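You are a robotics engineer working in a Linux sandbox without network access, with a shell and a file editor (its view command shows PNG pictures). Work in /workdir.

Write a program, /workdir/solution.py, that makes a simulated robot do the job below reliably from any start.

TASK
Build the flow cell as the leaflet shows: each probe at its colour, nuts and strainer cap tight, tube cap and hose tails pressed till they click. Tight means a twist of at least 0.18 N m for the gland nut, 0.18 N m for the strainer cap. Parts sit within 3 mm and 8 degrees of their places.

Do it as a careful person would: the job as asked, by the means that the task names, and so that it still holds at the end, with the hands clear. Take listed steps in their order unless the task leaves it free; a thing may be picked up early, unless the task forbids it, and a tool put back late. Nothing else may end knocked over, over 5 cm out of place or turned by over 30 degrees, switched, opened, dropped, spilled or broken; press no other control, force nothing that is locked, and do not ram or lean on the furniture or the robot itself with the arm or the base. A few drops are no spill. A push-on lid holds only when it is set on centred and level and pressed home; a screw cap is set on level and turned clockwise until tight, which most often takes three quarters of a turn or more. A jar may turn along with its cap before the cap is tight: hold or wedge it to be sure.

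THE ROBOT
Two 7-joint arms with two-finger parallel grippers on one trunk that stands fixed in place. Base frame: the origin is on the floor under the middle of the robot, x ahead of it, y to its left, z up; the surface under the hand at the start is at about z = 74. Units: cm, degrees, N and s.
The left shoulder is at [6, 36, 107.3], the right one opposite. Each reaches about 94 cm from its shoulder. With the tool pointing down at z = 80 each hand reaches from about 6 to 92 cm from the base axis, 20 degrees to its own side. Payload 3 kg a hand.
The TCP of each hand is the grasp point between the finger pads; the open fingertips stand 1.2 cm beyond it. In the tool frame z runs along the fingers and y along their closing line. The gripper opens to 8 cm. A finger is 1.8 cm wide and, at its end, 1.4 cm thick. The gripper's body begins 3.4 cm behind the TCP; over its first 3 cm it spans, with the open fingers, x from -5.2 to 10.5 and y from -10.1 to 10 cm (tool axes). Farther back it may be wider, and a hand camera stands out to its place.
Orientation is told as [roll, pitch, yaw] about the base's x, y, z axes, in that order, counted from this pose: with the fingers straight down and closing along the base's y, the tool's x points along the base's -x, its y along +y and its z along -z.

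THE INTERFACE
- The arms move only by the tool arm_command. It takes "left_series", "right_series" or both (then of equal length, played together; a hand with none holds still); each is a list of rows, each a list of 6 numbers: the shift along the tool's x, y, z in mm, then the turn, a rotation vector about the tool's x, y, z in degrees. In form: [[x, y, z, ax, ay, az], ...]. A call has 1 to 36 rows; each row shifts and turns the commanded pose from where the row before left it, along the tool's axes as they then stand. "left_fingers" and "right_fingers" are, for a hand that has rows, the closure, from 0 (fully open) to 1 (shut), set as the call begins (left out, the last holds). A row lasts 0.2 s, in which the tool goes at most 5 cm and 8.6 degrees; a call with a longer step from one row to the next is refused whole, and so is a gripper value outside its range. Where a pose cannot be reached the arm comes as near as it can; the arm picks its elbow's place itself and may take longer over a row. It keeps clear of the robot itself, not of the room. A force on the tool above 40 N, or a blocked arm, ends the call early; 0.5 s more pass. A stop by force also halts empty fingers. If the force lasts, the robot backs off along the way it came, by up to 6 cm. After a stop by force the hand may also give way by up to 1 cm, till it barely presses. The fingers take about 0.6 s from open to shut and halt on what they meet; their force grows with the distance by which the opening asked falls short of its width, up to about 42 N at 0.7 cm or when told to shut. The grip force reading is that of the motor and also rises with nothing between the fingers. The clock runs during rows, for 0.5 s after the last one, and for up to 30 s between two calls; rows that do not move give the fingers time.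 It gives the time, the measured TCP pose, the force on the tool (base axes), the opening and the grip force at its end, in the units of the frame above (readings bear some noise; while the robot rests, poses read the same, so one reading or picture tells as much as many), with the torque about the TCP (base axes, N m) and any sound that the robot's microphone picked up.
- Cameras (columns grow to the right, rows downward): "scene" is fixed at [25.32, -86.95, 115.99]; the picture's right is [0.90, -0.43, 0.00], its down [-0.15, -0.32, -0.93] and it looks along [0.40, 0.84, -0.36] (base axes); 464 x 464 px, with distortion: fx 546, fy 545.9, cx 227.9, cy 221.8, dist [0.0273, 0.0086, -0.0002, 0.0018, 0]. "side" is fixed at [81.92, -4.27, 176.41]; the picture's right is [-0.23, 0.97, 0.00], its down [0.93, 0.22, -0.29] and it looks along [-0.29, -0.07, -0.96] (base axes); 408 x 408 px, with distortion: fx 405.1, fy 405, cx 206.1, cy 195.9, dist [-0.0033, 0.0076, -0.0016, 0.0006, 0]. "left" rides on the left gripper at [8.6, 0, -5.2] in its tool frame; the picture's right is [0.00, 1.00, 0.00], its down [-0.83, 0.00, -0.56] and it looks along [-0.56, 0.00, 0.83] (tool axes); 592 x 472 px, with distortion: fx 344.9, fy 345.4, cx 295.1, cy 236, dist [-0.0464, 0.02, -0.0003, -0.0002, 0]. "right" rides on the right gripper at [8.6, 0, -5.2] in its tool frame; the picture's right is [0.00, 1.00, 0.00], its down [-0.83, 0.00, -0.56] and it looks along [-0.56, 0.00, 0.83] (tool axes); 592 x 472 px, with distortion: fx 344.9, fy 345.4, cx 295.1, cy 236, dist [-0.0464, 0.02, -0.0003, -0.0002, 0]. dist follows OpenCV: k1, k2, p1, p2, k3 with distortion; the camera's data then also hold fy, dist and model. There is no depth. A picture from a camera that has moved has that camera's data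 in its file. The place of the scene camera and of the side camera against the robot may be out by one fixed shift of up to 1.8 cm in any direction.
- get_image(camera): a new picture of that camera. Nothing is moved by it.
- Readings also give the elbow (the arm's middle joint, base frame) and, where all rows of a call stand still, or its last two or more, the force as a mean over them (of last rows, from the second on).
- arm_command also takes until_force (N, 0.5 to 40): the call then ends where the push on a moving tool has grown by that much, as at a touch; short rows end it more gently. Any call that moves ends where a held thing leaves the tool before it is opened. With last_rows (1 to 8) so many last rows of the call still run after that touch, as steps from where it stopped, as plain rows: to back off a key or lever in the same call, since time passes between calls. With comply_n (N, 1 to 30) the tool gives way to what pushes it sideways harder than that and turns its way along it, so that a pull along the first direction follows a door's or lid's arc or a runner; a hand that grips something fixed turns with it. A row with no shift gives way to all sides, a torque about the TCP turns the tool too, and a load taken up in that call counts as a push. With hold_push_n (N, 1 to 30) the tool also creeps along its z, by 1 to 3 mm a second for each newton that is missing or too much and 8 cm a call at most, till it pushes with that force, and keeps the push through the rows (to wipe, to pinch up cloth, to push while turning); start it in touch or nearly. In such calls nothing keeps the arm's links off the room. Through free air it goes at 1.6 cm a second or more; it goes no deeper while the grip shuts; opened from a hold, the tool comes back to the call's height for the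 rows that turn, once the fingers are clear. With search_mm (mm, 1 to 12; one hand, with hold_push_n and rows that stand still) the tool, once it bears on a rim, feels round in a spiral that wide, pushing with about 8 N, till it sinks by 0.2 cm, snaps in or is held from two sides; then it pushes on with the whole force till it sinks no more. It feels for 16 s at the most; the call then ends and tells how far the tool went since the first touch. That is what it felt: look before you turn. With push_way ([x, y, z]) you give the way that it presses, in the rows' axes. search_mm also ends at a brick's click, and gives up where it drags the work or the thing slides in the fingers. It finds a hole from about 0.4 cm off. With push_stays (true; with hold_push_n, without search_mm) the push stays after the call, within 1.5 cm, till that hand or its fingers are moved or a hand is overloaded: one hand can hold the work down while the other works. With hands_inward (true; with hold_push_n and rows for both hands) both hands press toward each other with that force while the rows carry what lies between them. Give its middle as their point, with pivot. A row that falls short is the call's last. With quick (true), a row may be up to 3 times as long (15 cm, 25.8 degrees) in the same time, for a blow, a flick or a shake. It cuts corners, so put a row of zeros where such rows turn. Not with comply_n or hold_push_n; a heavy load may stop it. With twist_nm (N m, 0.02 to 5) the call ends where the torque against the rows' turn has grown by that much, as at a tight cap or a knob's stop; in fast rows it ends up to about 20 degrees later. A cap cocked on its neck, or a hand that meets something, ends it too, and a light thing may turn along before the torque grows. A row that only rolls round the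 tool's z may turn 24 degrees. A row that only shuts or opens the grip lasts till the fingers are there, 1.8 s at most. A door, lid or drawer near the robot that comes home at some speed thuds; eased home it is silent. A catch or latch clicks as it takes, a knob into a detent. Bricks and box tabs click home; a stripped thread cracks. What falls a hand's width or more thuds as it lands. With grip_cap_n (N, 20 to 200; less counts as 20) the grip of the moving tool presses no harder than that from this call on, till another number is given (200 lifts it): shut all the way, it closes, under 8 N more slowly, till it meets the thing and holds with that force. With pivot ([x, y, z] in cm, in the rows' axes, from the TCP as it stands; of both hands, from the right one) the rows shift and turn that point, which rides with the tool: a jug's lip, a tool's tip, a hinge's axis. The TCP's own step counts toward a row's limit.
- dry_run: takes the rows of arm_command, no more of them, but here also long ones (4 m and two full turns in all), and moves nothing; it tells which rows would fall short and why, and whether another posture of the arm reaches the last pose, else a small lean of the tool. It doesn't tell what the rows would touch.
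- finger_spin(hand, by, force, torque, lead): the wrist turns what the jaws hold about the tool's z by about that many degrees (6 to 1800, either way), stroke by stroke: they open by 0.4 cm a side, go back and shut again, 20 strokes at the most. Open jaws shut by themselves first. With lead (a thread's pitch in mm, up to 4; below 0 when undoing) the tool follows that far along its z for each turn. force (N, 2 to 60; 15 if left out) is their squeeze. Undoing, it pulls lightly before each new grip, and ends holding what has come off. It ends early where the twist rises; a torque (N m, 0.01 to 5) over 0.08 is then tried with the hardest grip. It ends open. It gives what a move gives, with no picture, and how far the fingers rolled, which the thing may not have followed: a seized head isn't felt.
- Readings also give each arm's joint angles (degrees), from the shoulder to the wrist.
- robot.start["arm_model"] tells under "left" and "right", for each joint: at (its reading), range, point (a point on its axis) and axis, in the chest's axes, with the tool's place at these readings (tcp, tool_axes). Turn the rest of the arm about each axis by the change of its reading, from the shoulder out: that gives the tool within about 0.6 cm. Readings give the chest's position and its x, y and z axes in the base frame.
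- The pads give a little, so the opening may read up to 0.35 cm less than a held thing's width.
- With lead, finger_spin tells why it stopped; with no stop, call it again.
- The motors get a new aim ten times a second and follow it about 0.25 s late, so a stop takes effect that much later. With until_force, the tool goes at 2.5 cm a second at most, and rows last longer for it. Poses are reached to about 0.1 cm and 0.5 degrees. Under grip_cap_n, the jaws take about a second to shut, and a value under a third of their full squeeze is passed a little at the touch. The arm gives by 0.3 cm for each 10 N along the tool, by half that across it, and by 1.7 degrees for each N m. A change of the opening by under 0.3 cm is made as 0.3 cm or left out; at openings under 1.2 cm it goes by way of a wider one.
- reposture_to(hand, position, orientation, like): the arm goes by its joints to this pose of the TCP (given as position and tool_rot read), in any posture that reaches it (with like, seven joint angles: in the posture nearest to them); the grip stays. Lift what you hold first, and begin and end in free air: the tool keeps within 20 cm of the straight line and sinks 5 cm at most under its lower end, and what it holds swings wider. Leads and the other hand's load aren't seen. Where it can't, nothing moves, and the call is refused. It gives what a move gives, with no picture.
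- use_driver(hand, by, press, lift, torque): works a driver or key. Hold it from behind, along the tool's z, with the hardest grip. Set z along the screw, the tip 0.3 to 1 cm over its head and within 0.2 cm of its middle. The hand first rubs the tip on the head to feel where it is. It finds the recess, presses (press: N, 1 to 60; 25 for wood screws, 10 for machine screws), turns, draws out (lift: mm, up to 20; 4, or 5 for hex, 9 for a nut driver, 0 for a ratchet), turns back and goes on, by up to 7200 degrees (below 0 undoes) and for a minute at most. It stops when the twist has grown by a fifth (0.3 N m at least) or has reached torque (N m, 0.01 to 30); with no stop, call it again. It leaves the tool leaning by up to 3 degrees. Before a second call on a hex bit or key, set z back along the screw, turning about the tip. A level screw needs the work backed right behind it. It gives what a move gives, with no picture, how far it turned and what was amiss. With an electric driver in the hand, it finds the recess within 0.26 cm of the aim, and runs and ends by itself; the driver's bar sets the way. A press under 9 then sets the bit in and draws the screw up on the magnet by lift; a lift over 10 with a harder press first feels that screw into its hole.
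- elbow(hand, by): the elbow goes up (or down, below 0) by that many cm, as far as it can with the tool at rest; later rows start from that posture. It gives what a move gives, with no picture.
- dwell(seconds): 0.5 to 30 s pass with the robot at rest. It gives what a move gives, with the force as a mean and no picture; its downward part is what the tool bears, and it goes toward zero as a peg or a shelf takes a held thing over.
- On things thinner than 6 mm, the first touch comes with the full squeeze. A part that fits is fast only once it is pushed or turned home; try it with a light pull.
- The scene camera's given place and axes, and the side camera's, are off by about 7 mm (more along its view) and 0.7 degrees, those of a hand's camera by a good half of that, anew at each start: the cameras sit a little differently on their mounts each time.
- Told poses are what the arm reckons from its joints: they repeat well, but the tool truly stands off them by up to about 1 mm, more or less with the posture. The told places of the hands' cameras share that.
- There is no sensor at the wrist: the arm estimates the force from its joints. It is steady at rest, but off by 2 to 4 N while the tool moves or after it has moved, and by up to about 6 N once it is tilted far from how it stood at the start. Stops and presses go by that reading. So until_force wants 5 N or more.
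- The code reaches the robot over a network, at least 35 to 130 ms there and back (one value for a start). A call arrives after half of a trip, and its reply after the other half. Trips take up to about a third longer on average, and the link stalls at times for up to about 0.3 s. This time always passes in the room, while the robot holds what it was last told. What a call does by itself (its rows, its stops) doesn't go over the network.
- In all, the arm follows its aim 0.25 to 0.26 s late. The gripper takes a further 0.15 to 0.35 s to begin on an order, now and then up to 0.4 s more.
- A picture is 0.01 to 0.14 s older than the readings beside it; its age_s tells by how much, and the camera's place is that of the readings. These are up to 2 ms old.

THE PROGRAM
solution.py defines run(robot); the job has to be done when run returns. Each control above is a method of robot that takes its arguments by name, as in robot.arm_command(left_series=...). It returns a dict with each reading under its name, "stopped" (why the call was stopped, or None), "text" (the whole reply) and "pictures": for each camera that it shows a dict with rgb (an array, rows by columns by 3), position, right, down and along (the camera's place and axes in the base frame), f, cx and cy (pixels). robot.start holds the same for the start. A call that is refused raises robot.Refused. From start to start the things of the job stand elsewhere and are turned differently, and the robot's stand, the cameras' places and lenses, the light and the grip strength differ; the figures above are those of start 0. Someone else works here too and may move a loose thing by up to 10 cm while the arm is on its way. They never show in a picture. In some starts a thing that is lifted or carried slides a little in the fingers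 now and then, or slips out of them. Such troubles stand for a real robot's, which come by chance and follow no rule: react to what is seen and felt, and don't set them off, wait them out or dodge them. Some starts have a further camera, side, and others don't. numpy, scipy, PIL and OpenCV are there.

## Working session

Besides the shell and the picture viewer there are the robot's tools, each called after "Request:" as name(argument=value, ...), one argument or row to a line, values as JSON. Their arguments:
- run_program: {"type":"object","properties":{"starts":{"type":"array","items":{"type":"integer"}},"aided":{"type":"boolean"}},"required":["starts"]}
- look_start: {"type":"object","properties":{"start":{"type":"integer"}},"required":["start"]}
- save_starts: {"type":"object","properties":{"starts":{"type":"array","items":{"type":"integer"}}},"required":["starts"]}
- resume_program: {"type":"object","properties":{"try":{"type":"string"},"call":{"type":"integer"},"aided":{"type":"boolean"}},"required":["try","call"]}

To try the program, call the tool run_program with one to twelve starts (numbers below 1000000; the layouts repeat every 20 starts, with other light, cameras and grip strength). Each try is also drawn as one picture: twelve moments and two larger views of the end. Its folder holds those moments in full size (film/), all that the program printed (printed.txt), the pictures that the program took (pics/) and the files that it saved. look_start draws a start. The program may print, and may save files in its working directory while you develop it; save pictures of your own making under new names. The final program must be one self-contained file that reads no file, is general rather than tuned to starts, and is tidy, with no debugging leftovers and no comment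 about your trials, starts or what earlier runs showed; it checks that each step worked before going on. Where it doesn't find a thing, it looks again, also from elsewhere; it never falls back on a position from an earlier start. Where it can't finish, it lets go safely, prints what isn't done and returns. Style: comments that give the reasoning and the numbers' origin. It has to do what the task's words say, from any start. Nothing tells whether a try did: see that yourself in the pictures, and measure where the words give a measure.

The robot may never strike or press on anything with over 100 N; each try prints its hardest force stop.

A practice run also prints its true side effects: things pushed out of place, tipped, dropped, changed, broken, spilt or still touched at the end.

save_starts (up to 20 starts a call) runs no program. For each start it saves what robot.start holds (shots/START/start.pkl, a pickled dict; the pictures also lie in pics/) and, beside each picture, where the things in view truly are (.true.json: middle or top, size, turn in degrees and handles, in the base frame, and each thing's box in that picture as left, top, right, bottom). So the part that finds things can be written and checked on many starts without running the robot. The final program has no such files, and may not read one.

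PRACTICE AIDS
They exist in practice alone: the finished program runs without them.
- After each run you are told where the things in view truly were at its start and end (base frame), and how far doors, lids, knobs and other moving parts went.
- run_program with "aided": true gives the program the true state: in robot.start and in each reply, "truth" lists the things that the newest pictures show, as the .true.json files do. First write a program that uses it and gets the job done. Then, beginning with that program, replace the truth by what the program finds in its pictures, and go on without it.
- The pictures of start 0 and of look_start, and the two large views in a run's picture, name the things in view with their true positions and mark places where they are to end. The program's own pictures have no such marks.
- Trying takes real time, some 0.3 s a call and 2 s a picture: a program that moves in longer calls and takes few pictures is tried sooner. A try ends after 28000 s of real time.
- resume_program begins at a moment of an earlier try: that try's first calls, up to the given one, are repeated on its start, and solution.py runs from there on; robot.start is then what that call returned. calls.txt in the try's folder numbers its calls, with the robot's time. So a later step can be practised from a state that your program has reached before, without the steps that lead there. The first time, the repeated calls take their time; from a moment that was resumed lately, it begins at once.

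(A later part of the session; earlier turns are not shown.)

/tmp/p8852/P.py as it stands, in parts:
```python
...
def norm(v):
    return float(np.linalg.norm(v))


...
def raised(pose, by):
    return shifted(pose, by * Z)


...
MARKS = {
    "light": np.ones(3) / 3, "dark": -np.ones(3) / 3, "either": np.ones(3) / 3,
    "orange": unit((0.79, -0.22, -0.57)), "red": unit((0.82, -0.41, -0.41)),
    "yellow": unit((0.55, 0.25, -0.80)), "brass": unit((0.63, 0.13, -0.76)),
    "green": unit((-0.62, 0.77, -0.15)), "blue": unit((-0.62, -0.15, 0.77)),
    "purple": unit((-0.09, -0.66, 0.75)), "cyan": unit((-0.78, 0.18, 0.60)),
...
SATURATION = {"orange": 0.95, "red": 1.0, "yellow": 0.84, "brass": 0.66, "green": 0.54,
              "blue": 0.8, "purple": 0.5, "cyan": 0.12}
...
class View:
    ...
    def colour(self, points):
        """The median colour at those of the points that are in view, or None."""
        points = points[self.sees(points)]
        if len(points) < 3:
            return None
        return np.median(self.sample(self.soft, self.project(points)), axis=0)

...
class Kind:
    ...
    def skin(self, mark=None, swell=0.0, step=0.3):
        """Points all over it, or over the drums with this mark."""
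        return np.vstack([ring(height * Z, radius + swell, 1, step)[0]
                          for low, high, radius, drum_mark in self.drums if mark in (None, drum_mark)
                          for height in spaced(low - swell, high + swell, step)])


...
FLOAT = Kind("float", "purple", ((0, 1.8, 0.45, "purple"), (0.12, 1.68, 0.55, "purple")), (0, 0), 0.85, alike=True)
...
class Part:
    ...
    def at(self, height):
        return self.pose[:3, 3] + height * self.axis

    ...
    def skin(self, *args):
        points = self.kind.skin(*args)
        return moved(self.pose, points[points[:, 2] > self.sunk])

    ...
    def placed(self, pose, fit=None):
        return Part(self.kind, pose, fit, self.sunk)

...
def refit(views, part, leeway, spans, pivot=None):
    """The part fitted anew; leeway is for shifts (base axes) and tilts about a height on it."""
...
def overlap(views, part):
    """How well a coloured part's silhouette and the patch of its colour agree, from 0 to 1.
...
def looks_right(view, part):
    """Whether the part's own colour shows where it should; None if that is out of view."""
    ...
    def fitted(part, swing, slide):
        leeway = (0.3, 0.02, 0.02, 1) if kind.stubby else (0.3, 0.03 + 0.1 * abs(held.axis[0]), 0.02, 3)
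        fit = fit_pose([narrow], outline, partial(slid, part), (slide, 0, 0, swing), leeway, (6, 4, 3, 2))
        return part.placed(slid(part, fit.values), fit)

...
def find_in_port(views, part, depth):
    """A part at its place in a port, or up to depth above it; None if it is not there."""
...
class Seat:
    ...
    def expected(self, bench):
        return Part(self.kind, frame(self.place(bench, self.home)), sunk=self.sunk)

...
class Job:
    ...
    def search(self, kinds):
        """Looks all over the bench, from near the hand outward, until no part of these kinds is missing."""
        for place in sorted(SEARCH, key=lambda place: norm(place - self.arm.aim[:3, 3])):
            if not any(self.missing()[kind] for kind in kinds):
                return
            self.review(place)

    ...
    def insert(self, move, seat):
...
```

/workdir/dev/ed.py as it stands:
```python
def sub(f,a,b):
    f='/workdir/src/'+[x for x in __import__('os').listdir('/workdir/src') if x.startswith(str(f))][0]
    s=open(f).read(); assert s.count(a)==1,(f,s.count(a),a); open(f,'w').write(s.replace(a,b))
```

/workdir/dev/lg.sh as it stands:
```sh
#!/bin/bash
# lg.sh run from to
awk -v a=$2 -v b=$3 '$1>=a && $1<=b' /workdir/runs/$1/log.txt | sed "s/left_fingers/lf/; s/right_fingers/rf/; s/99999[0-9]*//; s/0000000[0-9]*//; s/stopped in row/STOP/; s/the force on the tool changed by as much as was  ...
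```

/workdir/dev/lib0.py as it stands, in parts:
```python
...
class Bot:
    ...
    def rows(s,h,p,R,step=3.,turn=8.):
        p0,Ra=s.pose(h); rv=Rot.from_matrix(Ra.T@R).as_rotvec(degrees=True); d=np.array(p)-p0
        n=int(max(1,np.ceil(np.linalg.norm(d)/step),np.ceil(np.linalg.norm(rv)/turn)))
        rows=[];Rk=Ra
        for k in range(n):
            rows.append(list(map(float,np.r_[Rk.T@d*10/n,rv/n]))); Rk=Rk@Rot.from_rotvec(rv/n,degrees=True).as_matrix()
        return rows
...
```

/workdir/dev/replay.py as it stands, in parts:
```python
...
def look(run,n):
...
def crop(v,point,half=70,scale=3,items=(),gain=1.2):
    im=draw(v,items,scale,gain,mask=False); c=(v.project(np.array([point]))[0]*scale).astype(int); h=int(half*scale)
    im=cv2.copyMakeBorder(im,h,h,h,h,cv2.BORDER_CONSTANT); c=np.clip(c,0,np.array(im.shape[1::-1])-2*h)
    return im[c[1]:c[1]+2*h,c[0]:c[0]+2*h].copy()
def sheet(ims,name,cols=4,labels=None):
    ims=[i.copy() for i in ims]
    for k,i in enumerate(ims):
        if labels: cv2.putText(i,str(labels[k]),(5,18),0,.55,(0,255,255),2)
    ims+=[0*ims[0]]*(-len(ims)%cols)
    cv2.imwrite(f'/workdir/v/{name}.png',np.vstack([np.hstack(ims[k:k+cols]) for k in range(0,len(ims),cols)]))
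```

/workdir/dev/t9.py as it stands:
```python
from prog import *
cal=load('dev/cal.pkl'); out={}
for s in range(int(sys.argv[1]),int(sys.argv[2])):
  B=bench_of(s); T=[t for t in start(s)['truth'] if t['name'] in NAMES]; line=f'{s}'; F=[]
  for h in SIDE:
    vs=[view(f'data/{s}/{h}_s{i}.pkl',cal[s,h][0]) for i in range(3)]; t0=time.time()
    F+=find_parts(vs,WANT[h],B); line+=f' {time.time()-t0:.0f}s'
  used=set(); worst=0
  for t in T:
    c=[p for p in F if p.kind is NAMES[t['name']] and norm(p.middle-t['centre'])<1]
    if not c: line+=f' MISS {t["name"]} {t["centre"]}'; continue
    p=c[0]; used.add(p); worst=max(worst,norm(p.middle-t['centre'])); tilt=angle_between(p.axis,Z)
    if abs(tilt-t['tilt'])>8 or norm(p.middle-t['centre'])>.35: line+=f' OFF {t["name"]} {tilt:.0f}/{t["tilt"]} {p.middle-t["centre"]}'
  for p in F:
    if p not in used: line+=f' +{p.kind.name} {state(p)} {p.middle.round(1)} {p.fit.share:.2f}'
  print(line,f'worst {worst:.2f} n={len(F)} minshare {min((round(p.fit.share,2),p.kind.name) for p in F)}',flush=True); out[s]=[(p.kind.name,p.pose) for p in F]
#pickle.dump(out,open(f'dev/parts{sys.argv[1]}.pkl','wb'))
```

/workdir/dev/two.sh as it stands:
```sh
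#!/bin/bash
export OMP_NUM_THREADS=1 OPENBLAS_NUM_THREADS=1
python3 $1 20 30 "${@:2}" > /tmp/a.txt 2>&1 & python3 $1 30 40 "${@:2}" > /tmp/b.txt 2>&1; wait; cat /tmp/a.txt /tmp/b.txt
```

```bash
cd /workdir; cat > dev/t75.py <<'E'
from replay import *
import re
ims=[];lab=[];rows=[]
for f in sorted(glob.glob('/workdir/runs/01[58]_*/log.txt')+glob.glob('/workdir/runs/02[12]_*/log.txt')):
    run=f.split('/')[-2]; on=False
    for l in open(f):
        if '>>' in l: on='inspect the float' in l
        if on and '= find_in_port' in l:
            n=int(l[:4]); m=re.search(r'sh([\d.]+)',l); rows.append((float(m[1]) if m else 0,run,n))
rows.sort(); print(len(rows),rows[:10])
for sh,run,n in rows[:8]:
    v=look(run,n); seat=v.seats[12]; v.bench.fitted={q:p for q,p in v.bench.fitted.items()}
    e=seat.expected(v.bench); p=refit([v],e,(0.04,0.04,0.3,1.5,1.5),(6,4,3,2))
    own=v.colour(p.skin('purple',-0.2)); tint=own/(own.mean()+3)-own.mean()/(own.mean()+3)
    print(run,n,sh,round(p.fit.share,2),p.at(0).round(2),looks_right(v,p),round(overlap([v],p),2),own.round(),max(SATURATION,key=lambda m:MARKS[m]@tint),round(norm(tint)/.5,2))
    ims.append(crop(v,e.middle,50,3,[(p.outline,p.pose)],1.3)); lab.append(f'{run[-3:]} {n} {sh}')
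sheet(ims,'float',4,lab)
E
python3 dev/t75.py
```

```text
34 [(0, '015_start122', 414), (0, '018_start207', 408), (0, '022_start247', 476), (0, '022_start247', 478), (0.5, '018_start204', 650), (0.53, '021_start224', 490), (0.64, '022_start241', 721), (0.7, '022_start243', 829), (0.73, '022_start258', 493), (0.75, '018_start214', 424)]
015_start122 414 0 0.84 [45.76 -4.51 78.47] False 1.0 [62. 52. 75.] purple 0.49
018_start207 408 0 0.94 [47.85  7.79 78.51] False 1.0 [ 86.  74. 105.] purple 0.5
022_start247 476 0 0.27 [47.83  7.89 78.38] True 0.65 [73. 60. 91.] purple 0.56
022_start247 478 0 0.41 [47.78  7.88 78.35] False 0.94 [71. 59. 85.] purple 0.49
018_start204 650 0.5 0.68 [ 67.47 -17.79  78.42] True 0.68 [70. 59. 88.] purple 0.56
021_start224 490 0.53 0.76 [ 67.48 -17.77  78.34] True 0.73 [62. 52. 77.] purple 0.55
022_start241 721 0.64 0.87 [67.16 15.21 78.45] True 1.0 [71. 58. 91.] purple 0.61
022_start243 829 0.7 0.82 [ 71.22 -18.04  78.41] True 1.0 [61. 50. 76.] purple 0.58
```

View /workdir/v/float.png

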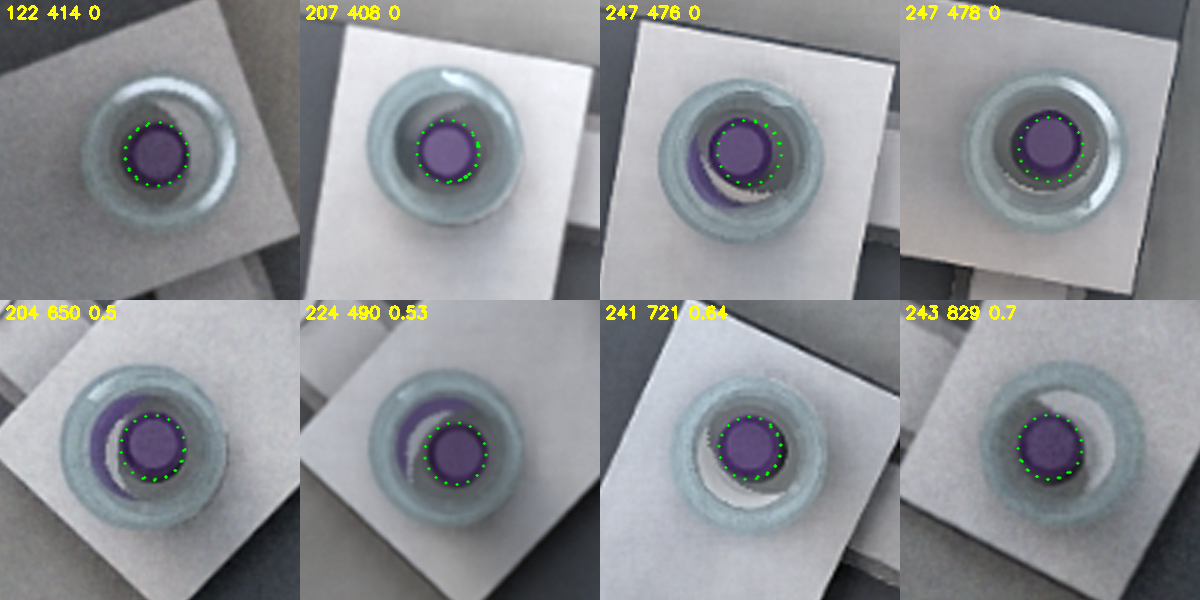

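```bash
cd /workdir; python3 - <<'E'
import sys
sys.path.insert(0,'dev')
from ed import sub
sub(20,'"purple": 0.5, "cyan": 0.12}','"purple": 0.4, "cyan": 0.12}')
sub(45,"""    fits = [refit(views, part.placed(raised(part.pose, rise)), (0.04, 0.04, 0.3, 1.5, 1.5), (6, 4, 3, 2))
""","""    play = 0.13 if part.kind is FLOAT else 0.04
    fits = [refit(views, part.placed(raised(part.pose, rise)), (play, play, 0.3, 1.5, 1.5), (6, 4, 3, 2))
""")
E
cat > dev/t76.py <<'E'
from replay import *
import re
o=[];neg=[]
for f in sorted(glob.glob('/workdir/runs/01[58]_*/log.txt')+glob.glob('/workdir/runs/02[12]_*/log.txt')):
    run=f.split('/')[-2]; on=None
    for l in open(f):
        if '>>' in l: on='float' if 'inspect the float' in l else 'tube' if 'inspect the sight tube' in l else None
        if on and '= find_in_port' in l:
            v=look(run,int(l[:4])); p=find_in_port([v],v.seats[12].expected(v.bench),0)
            (o if on=='float' else neg).append(round(p.fit.share,2) if p else 0)
print(sorted(o)); print('empty tube',sorted(neg)[-5:],len(neg))
E
python3 dev/t76.py; dev/two.sh dev/t9.py | cut -c1-150 | grep -c "n=16"; cat /tmp/a.txt /tmp/b.txt | grep -i "miss\|off\|float"
```

```text
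[0.83, 0.88, 0.89, 0.91, 0.91, 0.91, 0.91, 0.93, 0.93, 0.93, 0.93, 0.93, 0.93, 0.93, 0.94, 0.94, 0.94, 0.94, 0.94, 0.94, 0.94, 0.94, 0.94, 0.95, 0.95, 0.95, 0.95, 0.95, 0.95, 0.95, 0.95, 0.95, 0.96, 0.96]
empty tube [0, 0, 0, 0, 0] 32
20
```

```bash
cd /workdir; for r in runs/022_*; do echo "== $r"; grep '!!' $r/log.txt | grep -v "slipped out\|slid in" | sed 's/  */ /g' | cut -c1-130; grep -v "^##\|slipped\|slid" $r/printed.txt | head -20 | cut -c1-140; done 2>/dev/null | grep -v "The flow\|^sim"; dev/lg.sh 022_start241 255 292 190 | grep -v "^ *[0-9]* [0-9.]* [lr] \|look"
```

```text
== runs/022_start241
 83 159.7 !! fetch the seal is no longer where it was
 350 610.0 !! inspect it is not to be seen in its place
 549 971.9 !! fetch the screen is no longer where it was
 745 1277.4 !! inspect it is not to be seen in its place
 760 1314.0 !! fetch the tube cap cannot be taken from this side
 771 1341.0 !! fetch the tube cap is no longer where it was
At the seal at probe port 2: the seal is no longer where it was
At the yellow probe at probe port 2: it is not to be seen in its place
At the screen at the strainer port: the screen is no longer where it was
At the tube cap at the sight port: it is not to be seen in its place
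At the tube cap at the sight port: the tube cap cannot be taken from this side
At the tube cap at the sight port: there is no room to take the tube cap
At the tube cap at the sight port: the tube cap is no longer where it was
== runs/022_start243
 50 118.8 !! fetch the fingers shut to 0.0 cm, but the seal is 1.7 wide
At the seal at probe port 1: the fingers shut to 0.0 cm, but the seal is 1.7 wide
== runs/022_start244
 162 287.5 !! fetch the seal cannot be taken from this side
At the seal at probe port 3: the seal cannot be taken from this side
== runs/022_start246
 405 652.2 !! fetch the nut is no longer where it was
 451 745.5 !! fetch the nut is no longer where it was
 618 1014.2 !! fetch the tube cap is no longer where it was
At the nut at probe port 3: the nut is no longer where it was
At the nut at probe port 3: the nut is no longer where it was
At the tube cap at the sight port: the tube cap is no longer where it was
== runs/022_start247
 129 209.1 !! inspect it is not to be seen in its place
 478 776.8 !! inspect it is not to be seen in its place
At the blue probe at probe port 1: it is not to be seen in its place
At the float at the sight port: it is not to be seen in its place
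the float at the sight port was felt to go in and is nowhere else, but no picture confirms it.
== runs/022_start250
 189 292.0 !! inspect it is not to be seen in its place
At the yellow probe at probe port 2: it is not to be seen in its place
== runs/022_start252
== runs/022_start258
 258 442.2 = relocate <blue probe [67.35 30.04 75.71] ax[-0.5 -0.86 -0.05] sh0.79>
 262 453.9 = lower 0.00
 266 457.6 = refit_held <blue probe [ 0.8 -0. 0.81] ax[-0.91 -0. 0.42] sh0.79>
 266 457.6 >> hand_over left [7.8 right [ 61. -6.15 101.65] [ 90. -57.] gap2.9]
 270 462.2 ## DROP blue probe transit 0.43 [64.89 18.48 92.23]
 271 463.6 !! hand_over the blue probe slipped out of the left hand
 271 463.6 >> review [64.89 18.48 92.23]
 278 472.8 = relocate <yellow probe [69.4 26.03 74.56] ax[0. 0. 1.] sh0.72>
 278 472.8 = relocate <nut [61.07 25.01 74.58] ax[-0.01 -0. 1. ] sh0.87>
 278 472.8 = relocate <nut [62.44 32.72 74.56] ax[-0. -0.02 1. ] sh0.81>
 278 472.8 = find_parts 
 278 472.8 = find_parts <blue probe [64.1 16.27 76.89] ax[-0.31 -0.95 -0.08] sh0.72>
 278 472.8 >> drag [-10.7 left [62.57 12.21 78.57] [-15. 12.] gap0.0]
 281 507.3 = lower 0.35
 282 509.6 = lower 0.00
 283 510.8 >> review [60.73 12.04 76.55]
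 290 521.6 = relocate <yellow probe [69.41 26.09 74.51] ax[0. 0. 1.] sh0.62>
 290 521.6 = relocate <strainer cap [ 60.82 -19.58 74.58] ax[-0.01 0. 1. ] sh0.92>
 290 521.6 = relocate <nut [61.07 25.05 74.52] ax[-0.01 -0.01 1. ] sh0.84>
 290 521.6 = relocate <nut [62.45 32.79 74.52] ax[-0. -0.02 1. ] sh0.89>
 290 521.6 = find_parts <blue probe [37.74 9.85 75.13] ax[ 0.8 -0.59 0. ] sh0.45>
 290 521.6 = find_parts 
 290 521.6 >> fetch [9.0 left [40.15 8.06 75.43] [-36. -0.] gap2.4] the blue probe at probe port 1
```

```bash
cd /workdir; cat dev/build.sh; wc -l src/*.py; awk 'length>120 {print FILENAME": "FNR}' src/*.py; python3 -m pyflakes --version
```

```text
#!/bin/bash
cd /workdir; cat src/*.py > solution.py; [ -n "$1" ] && cat dev/$1.py >> solution.py; python3 -m py_compile solution.py && wc -l solution.py
   103 src/10_head.py
   320 src/20_view.py
   140 src/30_bench.py
   376 src/40_parts.py
    89 src/45_close.py
   116 src/50_map.py
   333 src/60_arm.py
   450 src/70_plan.py
   518 src/80_job.py
  2445 total
python3.13: No module named pyflakes
```

```bash
cd /workdir; cat src/10_head.py src/20_view.py
```

```text
"""Builds the flow cell in the order of its leaflet.

All lengths are cm. A pose is a 4 x 4 matrix. The hand cameras find the things
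by fitting outlines of their known shapes to edges in the pictures; a height
map of the bench tells which grasps are free; touch finishes each insertion.
The sizes of the parts, the block and the hand were measured from pictures.
"""
from collections import Counter
from copy import copy
from dataclasses import dataclass, field, replace
from functools import lru_cache, partial
from itertools import chain, groupby, permutations, product

import cv2
import numpy as np
from scipy.spatial.transform import Rotation

TABLE = 74.0
X, Y, Z = np.eye(3)
SIDE = {"left": 1, "right": -1}
FINGERS_DOWN = np.diag([-1.0, 1.0, -1.0])


class Failed(Exception):
    """A step did not work. The message says what was seen or felt; near is where a part may now be."""

    def __init__(self, message, near=None):
        super().__init__(message)
        self.near = near


# ---------------------------------------------------------------- geometry

def first(entry):
    return entry[0]


def norm(v):
    return float(np.linalg.norm(v))


def unit(v):
    v = np.asarray(v, float)
    return v / np.maximum(np.linalg.norm(v, axis=-1, keepdims=True), 1e-9)


def turn(axis, degrees=1.0):
    return Rotation.from_rotvec(np.multiply(axis, degrees), degrees=True).as_matrix()


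def frame(place=(0, 0, 0), axes=np.eye(3)):
    pose = np.eye(4)
    pose[:3, :3], pose[:3, 3] = axes, place
    return pose


def flat(x, y, yaw, z=0.0):
    return frame((x, y, z), turn(Z, yaw))


def shifted(pose, by):
    return frame(pose[:3, 3] + by, pose[:3, :3])


def raised(pose, by):
    return shifted(pose, by * Z)


def inverse(pose):
    return frame(-pose[:3, :3].T @ pose[:3, 3], pose[:3, :3].T)


def moved(pose, points):
    return np.asarray(points, float) @ pose[:3, :3].T + pose[:3, 3]


def along(foot, axis):
    """The pose of a round part: its z runs from the foot up its axis."""
    axis = unit(axis)
    across = unit(np.cross(Z if abs(axis[2]) < 0.7 else Y, axis))
    return frame(foot, np.column_stack([across, np.cross(axis, across), axis]))


def angle_between(a, b):
    return float(np.degrees(np.arccos(np.clip(unit(a) @ unit(b), -1, 1))))


def bearing(v):
    return float(np.degrees(np.arctan2(v[1], v[0])))


def wrapped(degrees):
    return (degrees + 180) % 360 - 180


def grid(*ranges):
    return np.stack(np.meshgrid(*ranges, indexing="ij"), -1).reshape(-1, len(ranges))


def spaced(low, high, step):
    return np.linspace(low, high, int(round((high - low) / step)) + 1)


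# ------------------------------------------------------ pictures and edges

# An edge is looked for in a weighted sum of the channels, its "mark". The colours' weights
# add up to zero, so they are blind to shadows and to grey things.
MARKS = {
    "light": np.ones(3) / 3, "dark": -np.ones(3) / 3, "either": np.ones(3) / 3,
    "orange": unit((0.79, -0.22, -0.57)), "red": unit((0.82, -0.41, -0.41)),
    "yellow": unit((0.55, 0.25, -0.80)), "brass": unit((0.63, 0.13, -0.76)),
    "green": unit((-0.62, 0.77, -0.15)), "blue": unit((-0.62, -0.15, 0.77)),
    "purple": unit((-0.09, -0.66, 0.75)), "cyan": unit((-0.78, 0.18, 0.60)),
}
# An edge that may be either lighter or darker is found by chance more often.
WORTH = {"either": 0.4}
# The sight tube is hardly more tinged than the trays, so only this share of its edges is expected to show.
SHOWING = {"cyan": 0.75}
# The usual strength of each colour, as a share of the brightness.
SATURATION = {"orange": 0.95, "red": 1.0, "yellow": 0.84, "brass": 0.66, "green": 0.54,
              "blue": 0.8, "purple": 0.4, "cyan": 0.12}
# The hand camera in the tool frame, as told; Arm.mount holds the true place.
TOLD_MOUNT = frame((8.656, 0, -5.237), np.array(
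    [[0, 1, 0], [-0.82694, 0, -0.56230], [-0.56230, 0, 0.82694]]).T)
# Corners of a finger in the tool frame; y counts from the pad's face.
FINGER_HULL = np.array([(x, y, z) for x in (-1.0, 1.0) for y, z in (
    (0.0, 1.1), (1.45, 1.1), (0.0, -0.9), (1.2, -3.4), (3.0, -3.4))])


class View:
    """One picture of a hand camera, with the lens and the colour cast taken out."""

    def __init__(self, picture, mount, gap, offset=0.0):
        self.focal = np.array([picture["f"], picture["fy"]], np.float32)
        self.centre = np.array([picture["cx"], picture["cy"]], np.float32)
        lens = np.array([[picture["f"], 0, picture["cx"]],
                         [0, picture["fy"], picture["cy"]], [0, 0, 1]])
        self.size = picture["rgb"].shape[1::-1]
        maps = cv2.initUndistortRectifyMap(
            lens, np.array(picture["dist"]), None, lens, self.size, cv2.CV_32FC1)
        rgb = cv2.remap(picture["rgb"].astype(np.float32), *maps, cv2.INTER_CUBIC,
                        borderMode=cv2.BORDER_REPLICATE)
        # Most of any picture is grey bench, so its median colour is the cast.
        coarse = cv2.resize(rgb, None, fx=0.125, fy=0.125, interpolation=cv2.INTER_AREA) + 1
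        coarse = coarse[coarse.mean(2) >= np.median(coarse.mean(2))]
        self.rgb = rgb / np.median(coarse / coarse.mean(1, keepdims=True), axis=0)
        self.soft = cv2.GaussianBlur(self.rgb, (0, 0), 0.7)
        self.light = cv2.GaussianBlur(self.rgb.mean(2), (0, 0), 3)
        self.grain = np.diff(self.soft[::7], axis=1).reshape(-1, 3)
        axes = np.column_stack([picture["right"], picture["down"], picture["along"]])
        told = frame(np.add(picture["position"], offset), Rotation.from_matrix(axes).as_matrix())
        self.tool, self.gap, self.slopes, self.tints = told @ inverse(TOLD_MOUNT), gap, {}, {}
        self.set_mount(mount)

    def set_mount(self, mount):
        self.mount, self.pose = mount, self.tool @ mount
        self.eye, self.to_camera = self.pose[:3, 3], inverse(self.pose)
        self.scale = 0.85 * self.focal[0] / max(self.eye[2] - TABLE, 10)   # pixels a cm, roughly
        self.free = np.zeros(self.size[::-1], np.uint8)
        self.free[4:-4, 4:-4] = 1
        for side in (1, -1):
            finger = (FINGER_HULL + Y * self.gap / 2) * (1, side, 1)
            self.paint(self.free, moved(self.tool, finger), 0)
        self.slopes.clear()

    def lens(self, in_camera):
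        return in_camera[..., :2] / np.maximum(in_camera[..., 2:], 0.5) * self.focal + self.centre

    def project(self, points):
        return self.lens(moved(self.to_camera, points))

    def paint(self, image, corners, value):
        """Fills the picture of a convex body, as far as it is before the camera."""
        hull = cv2.convexHull(np.clip(self.project(corners), -2e4, 2e4).round().astype(np.int32))
        cv2.fillConvexPoly(image, hull, value)

    def without(self, parts):
        """The same picture with these parts masked."""
        view = copy(self)
        view.free, view.slopes = self.free.copy(), {}
        for part in parts:
            self.paint(view.free, part.skin(None, 0.12), 0)
        return view

    def at_height(self, pixel, z):
        ray = self.pose[:3, :3] @ np.append((pixel - self.centre) / self.focal, 1)
        return self.eye + ray * (z - self.eye[2]) / min(ray[2], -0.05)

    @staticmethod
    def sample(image, pixels, how=cv2.INTER_LINEAR):
        flat_pixels = np.float32(pixels).reshape(-1, pixels.shape[-2], 2)
        values = cv2.remap(image, flat_pixels, None, how)
        return values.reshape(pixels.shape[:-1] + image.shape[2:])

    def sees(self, points):
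        return self.sample(self.free, self.project(points), cv2.INTER_NEAREST) > 0

    def colour(self, points):
        """The median colour at those of the points that are in view, or None."""
        points = points[self.sees(points)]
        if len(points) < 3:
            return None
        return np.median(self.sample(self.soft, self.project(points)), axis=0)

    def tinted(self, mark):
        """1 where a pixel has this colour, -1 where it has not, and 0 where glare, shade or a finger may hide it."""
        if mark not in self.tints:
            light, amount = self.soft.mean(2), self.soft @ np.float32(MARKS[mark])
            has = ((amount > 0.4 * SATURATION[mark] * (light + 6))
                   & (amount > 0.9 * np.linalg.norm(self.soft - light[..., None], axis=2)))
            self.tints[mark] = np.where(has, 1, -1 * ((self.soft.max(2) < 225) & (light > 22))).astype(np.int8)
        return np.where(self.free, self.tints[mark], self.tints[mark] > 0)

    def faint(self, mark, light):
        """The slope (levels a pixel) from which an edge counts: above shading and grain."""
        return 0.03 * SATURATION.get(mark, 1) * light + 1.5 * np.median(abs(self.grain @ MARKS[mark]))

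    def slope(self, mark, blur):
        """The mark's gradient, squashed so that every clear edge has length 1, and the mask."""
        if (mark, blur) not in self.slopes:
            self.slopes = dict(list(self.slopes.items())[-3:])     # each takes 3 MB, so few are kept
            image = cv2.GaussianBlur(self.rgb @ np.float32(MARKS[mark]), (0, 0), blur)
            slope = np.dstack(np.gradient(image)[::-1])
            size = np.sqrt((slope ** 2).sum(2) + self.faint(mark, self.light) ** 2)
            self.slopes[mark, blur] = np.float32(np.dstack([slope * (self.free / size)[..., None], self.free]))
        return self.slopes[mark, blur]

    def nearest_edges(self, pixels, normals, mark, span):
        """Offset along each normal to the best edge within span pixels, and its clearness."""
        steps = np.arange(-span - 1, span + 1.01, 0.5)
        line = pixels[:, None] + steps[:, None] * normals[:, None]
        aside = (normals[:, ::-1] * (1, -1))[:, None]
        profile = sum(self.sample(self.soft, line + k * aside) for k in (-1, 0, 1)) @ MARKS[mark] / 3
        rise, steps = profile[:, 2:] - profile[:, :-2], steps[1:-1]
        if mark == "either":
            rise = abs(rise)
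        before, here, after = rise[:, :-2], rise[:, 1:-1], rise[:, 2:]
        faint = self.faint(mark, self.sample(self.light, pixels))[:, None] + 0.01
        clear = np.where((here > before) & (here >= after) & (here > 0),
                         here ** 2 / (here ** 2 + faint ** 2), 0)
        pick = np.arange(len(pixels)), np.argmax(
            clear * np.sqrt(abs(here)) * np.exp(-0.5 * (steps[1:-1] / span) ** 2), axis=1)
        bend = np.minimum(before[pick] - 2 * here[pick] + after[pick], -1e-6)
        offset = steps[1:-1][pick[1]] + np.clip(0.25 * (before - after)[pick] / bend, -0.5, 0.5)
        return offset, clear[pick]


# An outline is a function of the eye's place in a thing's own frame. It gives a list of
# (mark, points, normals); each normal stands on the plane through the eye and the edge
# and points to the side where the mark is higher.

def edge_normals(eye, points, tangents, brighter):
    normals = unit(np.cross(tangents, points - eye))
    return normals * np.where((normals * brighter).sum(1) < 0, -1, 1)[:, None]


def straight(start, end, brighter, step=0.5):
    """Points, tangents and bright sides along a line, short of its corners."""
    start, end = np.array(start, float), np.array(end, float)
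    count = max(2, int(norm(end - start) / step))
    points = start + (np.arange(count) + 1)[:, None] / (count + 1) * (end - start)
    return points, np.tile(end - start, (count, 1)), np.tile(np.array(brighter, float), (count, 1))


def rectangle(centre, half_x, half_y, inside, step=0.5):
    """The sides of a level rectangle; inside is 1 for a bright one and -1 for a dark one."""
    sides = []
    for out, run in ((half_x * X, half_y * Y), (half_y * Y, half_x * X)):
        sides += [straight(centre + k * out - run, centre + k * out + run, -k * inside * out, step)
                  for k in (1, -1)]
    return sides


def ring(centre, radius, inside, step=0.25):
    angles = np.linspace(0, 2 * np.pi, max(12, int(2 * np.pi * radius / step)), endpoint=False)
    out = np.column_stack([np.cos(angles), np.sin(angles), 0 * angles])
    return centre + radius * out, np.cross(Z, out), -inside * out


def rims(heights, radius):
    return np.vstack([ring(height * Z, radius, 1, 0.2)[0] for height in heights])


def joined(pieces):
    return tuple(np.vstack(part) for part in zip(*pieces))


def box_entry(eye, points, low, high):
    """How far toward each point (1 = there) the sight line enters the box; inf if never."""
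    way = np.where(abs(points - eye) < 1e-9, 1e-9, points - eye)
    a, b = (np.array(low) - eye) / way, (np.array(high) - eye) / way
    entry, leave = np.minimum(a, b).max(1), np.maximum(a, b).min(1)
    return np.where(entry < leave, entry, np.inf)


def drum_entry(eye, points, low, high, radius):
    """The same for a cylinder round the z axis."""
    way = np.where(abs(points - eye) < 1e-9, 1e-9, points - eye)
    square = (way[:, :2] ** 2).sum(1)
    middle = -(way[:, :2] @ eye[:2]) / square
    half = middle ** 2 - (eye[:2] @ eye[:2] - radius ** 2) / square
    root = np.sqrt(np.maximum(half, 0))
    a, b = (low - eye[2]) / way[:, 2], (high - eye[2]) / way[:, 2]
    entry = np.maximum(middle - root, np.minimum(a, b))
    leave = np.minimum(middle + root, np.maximum(a, b))
    return np.where((entry < leave) & (leave > 0), entry, np.inf)


def traced(outline, in_camera):
    """An outline as the camera has it: (mark, points, normals in the picture)."""
    return [(mark, points, unit((normals @ in_camera[:3, :3].T)[:, :2]))
            for mark, points, normals in outline(inverse(in_camera)[:3, 3]) if len(points)]


def sweep(views, outline, pose, shifts, blur):
    """Edge agreement of a thing at each of the shifts from its pose; blur is in cm."""
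    score = np.zeros(len(shifts))
    for view in views:
        in_camera = view.to_camera @ pose
        distance = norm(view.eye - (*pose[:2, 3], max(pose[2, 3], TABLE)))
        width = np.clip(round(2 * blur * view.focal[0] / distance) / 2, 1.5, 5)
        steps = np.float32(shifts @ view.pose[:3, :3])[:, None]
        for mark, points, normals in traced(outline, in_camera):
            pixels = view.lens(np.float32(moved(in_camera, points)) + steps)
            slope = view.sample(view.slope(mark, width), pixels, cv2.INTER_NEAREST)
            agree = np.einsum("ijk,jk->ij", slope[..., :2], np.float32(normals))
            # A point in view that finds no edge counts against the place.
            agree = abs(agree) - 0.15 * slope[..., 2] if mark == "either" else agree
            score += WORTH.get(mark, 1.0) * (agree - 0.2 * slope[..., 2]).sum(1)
    return score


@dataclass
class Fit:
    values: np.ndarray
    found: float      # edge points that lie on an edge of the picture
    seen: float       # edge points that should

    @property
    def share(self):
        return self.found / max(self.seen, 1)

    @property
    def evidence(self):
        """Found points speak for a pose, missing ones against it."""
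        return self.found - 0.4 * self.seen


def fit_edges(sights, start, leeway, spans):
    """Gauss-Newton fit of outlines to edges, searching less widely in each round.

    A sight is (view, outline, pose in the camera as a function of the values, masked);
    leeway is how far each value is expected to be from its start. Two more unknowns take
    up the pixels by which blur makes bright areas grow and coloured ones shrink.
    """
    count = len(start)
    start, leeway = np.append(start, (0.0, -0.3)), np.append(leeway, (0.2, 0.2))
    values = start.copy()
    for span in spans:
        slopes, offsets, clears, seen = [], [], [], 0.0
        for view, outline, pose_of, masked in sights:
            poses = [pose_of(values[:count] + nudge) for nudge in (0, *1e-3 * np.eye(count))]
            for mark, points, normals in traced(outline, poses[0]):
                pixels = view.lens(np.array([moved(pose, points) for pose in poses]))
                keep = view.sample(view.free, pixels[0], cv2.INTER_NEAREST) >= masked
                if not keep.any():
                    continue
                pixels, normals = pixels[:, keep], normals[keep]
                grow = np.array({"light": (1, 0), "dark": (-1, 0), "either": (0, 0)}.get(mark, (0, 1)))
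                offset, clear = view.nearest_edges(
                    pixels[0] - (grow @ values[count:]) * normals, normals, mark, span)
                slope = ((pixels[1:] - pixels[0]) * normals).sum(2).T / 1e-3
                slopes.append(np.column_stack([slope, np.tile(-grow, (len(slope), 1))]))
                offsets.append(offset)
                clears.append(WORTH.get(mark, 1.0) * clear)
                seen += WORTH.get(mark, 1.0) * SHOWING.get(mark, 1.0) * len(clear)
        if not slopes:
            return Fit(values[:count], 0, 0)
        slope, offset, clear = np.vstack(slopes), np.hstack(offsets), np.hstack(clears)
        step, scatter = 0 * values, max(0.5, span / 4)
        for _ in range(5):
            # Cauchy weights; neighbouring points err alike, so four count as one.
            weight = clear / (scatter ** 2 + (offset - slope @ step) ** 2) / 4
            step = np.linalg.solve(slope.T * weight @ slope + np.diag(leeway ** -2.0),
                                   slope.T @ (weight * offset) + (start - values) / leeway ** 2)
        values += step
    return Fit(values[:count], float(clear @ np.exp(-0.5 * (offset - slope @ step) ** 2)), seen)


def fit_pose(views, outline, pose_of, start, leeway, spans):
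    """Fits a thing whose pose in the base frame is a function of the values."""
    return fit_edges([(view, outline, lambda v, c=view.to_camera: c @ pose_of(v), True)
                      for view in views], start, leeway, spans)


def peaks(scores, places, count, apart):
    """Indices of the best scores whose places lie apart."""
    scores, picked = np.array(scores), []
    while len(picked) < count and np.isfinite(scores.max()):
        picked.append(scores.argmax())
        scores[np.linalg.norm(places - places[picked[-1]], axis=1) < apart] = -np.inf
    return picked


def search_bench(views, outline, xs, ys, yaws):
    """The fit (x, y, yaw) of an outline somewhere within these bounds.

    A coarse pass over the whole range gives a few likely places; each is then tried finely.
    """
    def likely(xs, ys, yaws, blur, count):
        middle = np.array([np.mean(xs), np.mean(ys), 0])
        places = grid(xs, ys, [0])
        scores = np.array([sweep(views, outline, flat(*middle[:2], yaw), places - middle, blur)
                           for yaw in yaws])
        return [(*places[k, :2], yaws[scores[:, k].argmax()]) for k in peaks(scores.max(0), places, count, 2)]

    near = spaced(-1.8, 1.8, 0.15)
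    fine = [likely(x + near, y + near, yaw + spaced(-3, 3, 1), 0.14, 1)[0]
            for x, y, yaw in likely(spaced(*xs, 0.6), spaced(*ys, 0.6), spaced(*yaws, 3), 0.33, 6)]
    return max((fit_pose(views, outline, lambda v: flat(*v), place, (0.5, 0.5, 2), (4, 3, 2))
                for place in fine), key=lambda fit: fit.evidence)
```

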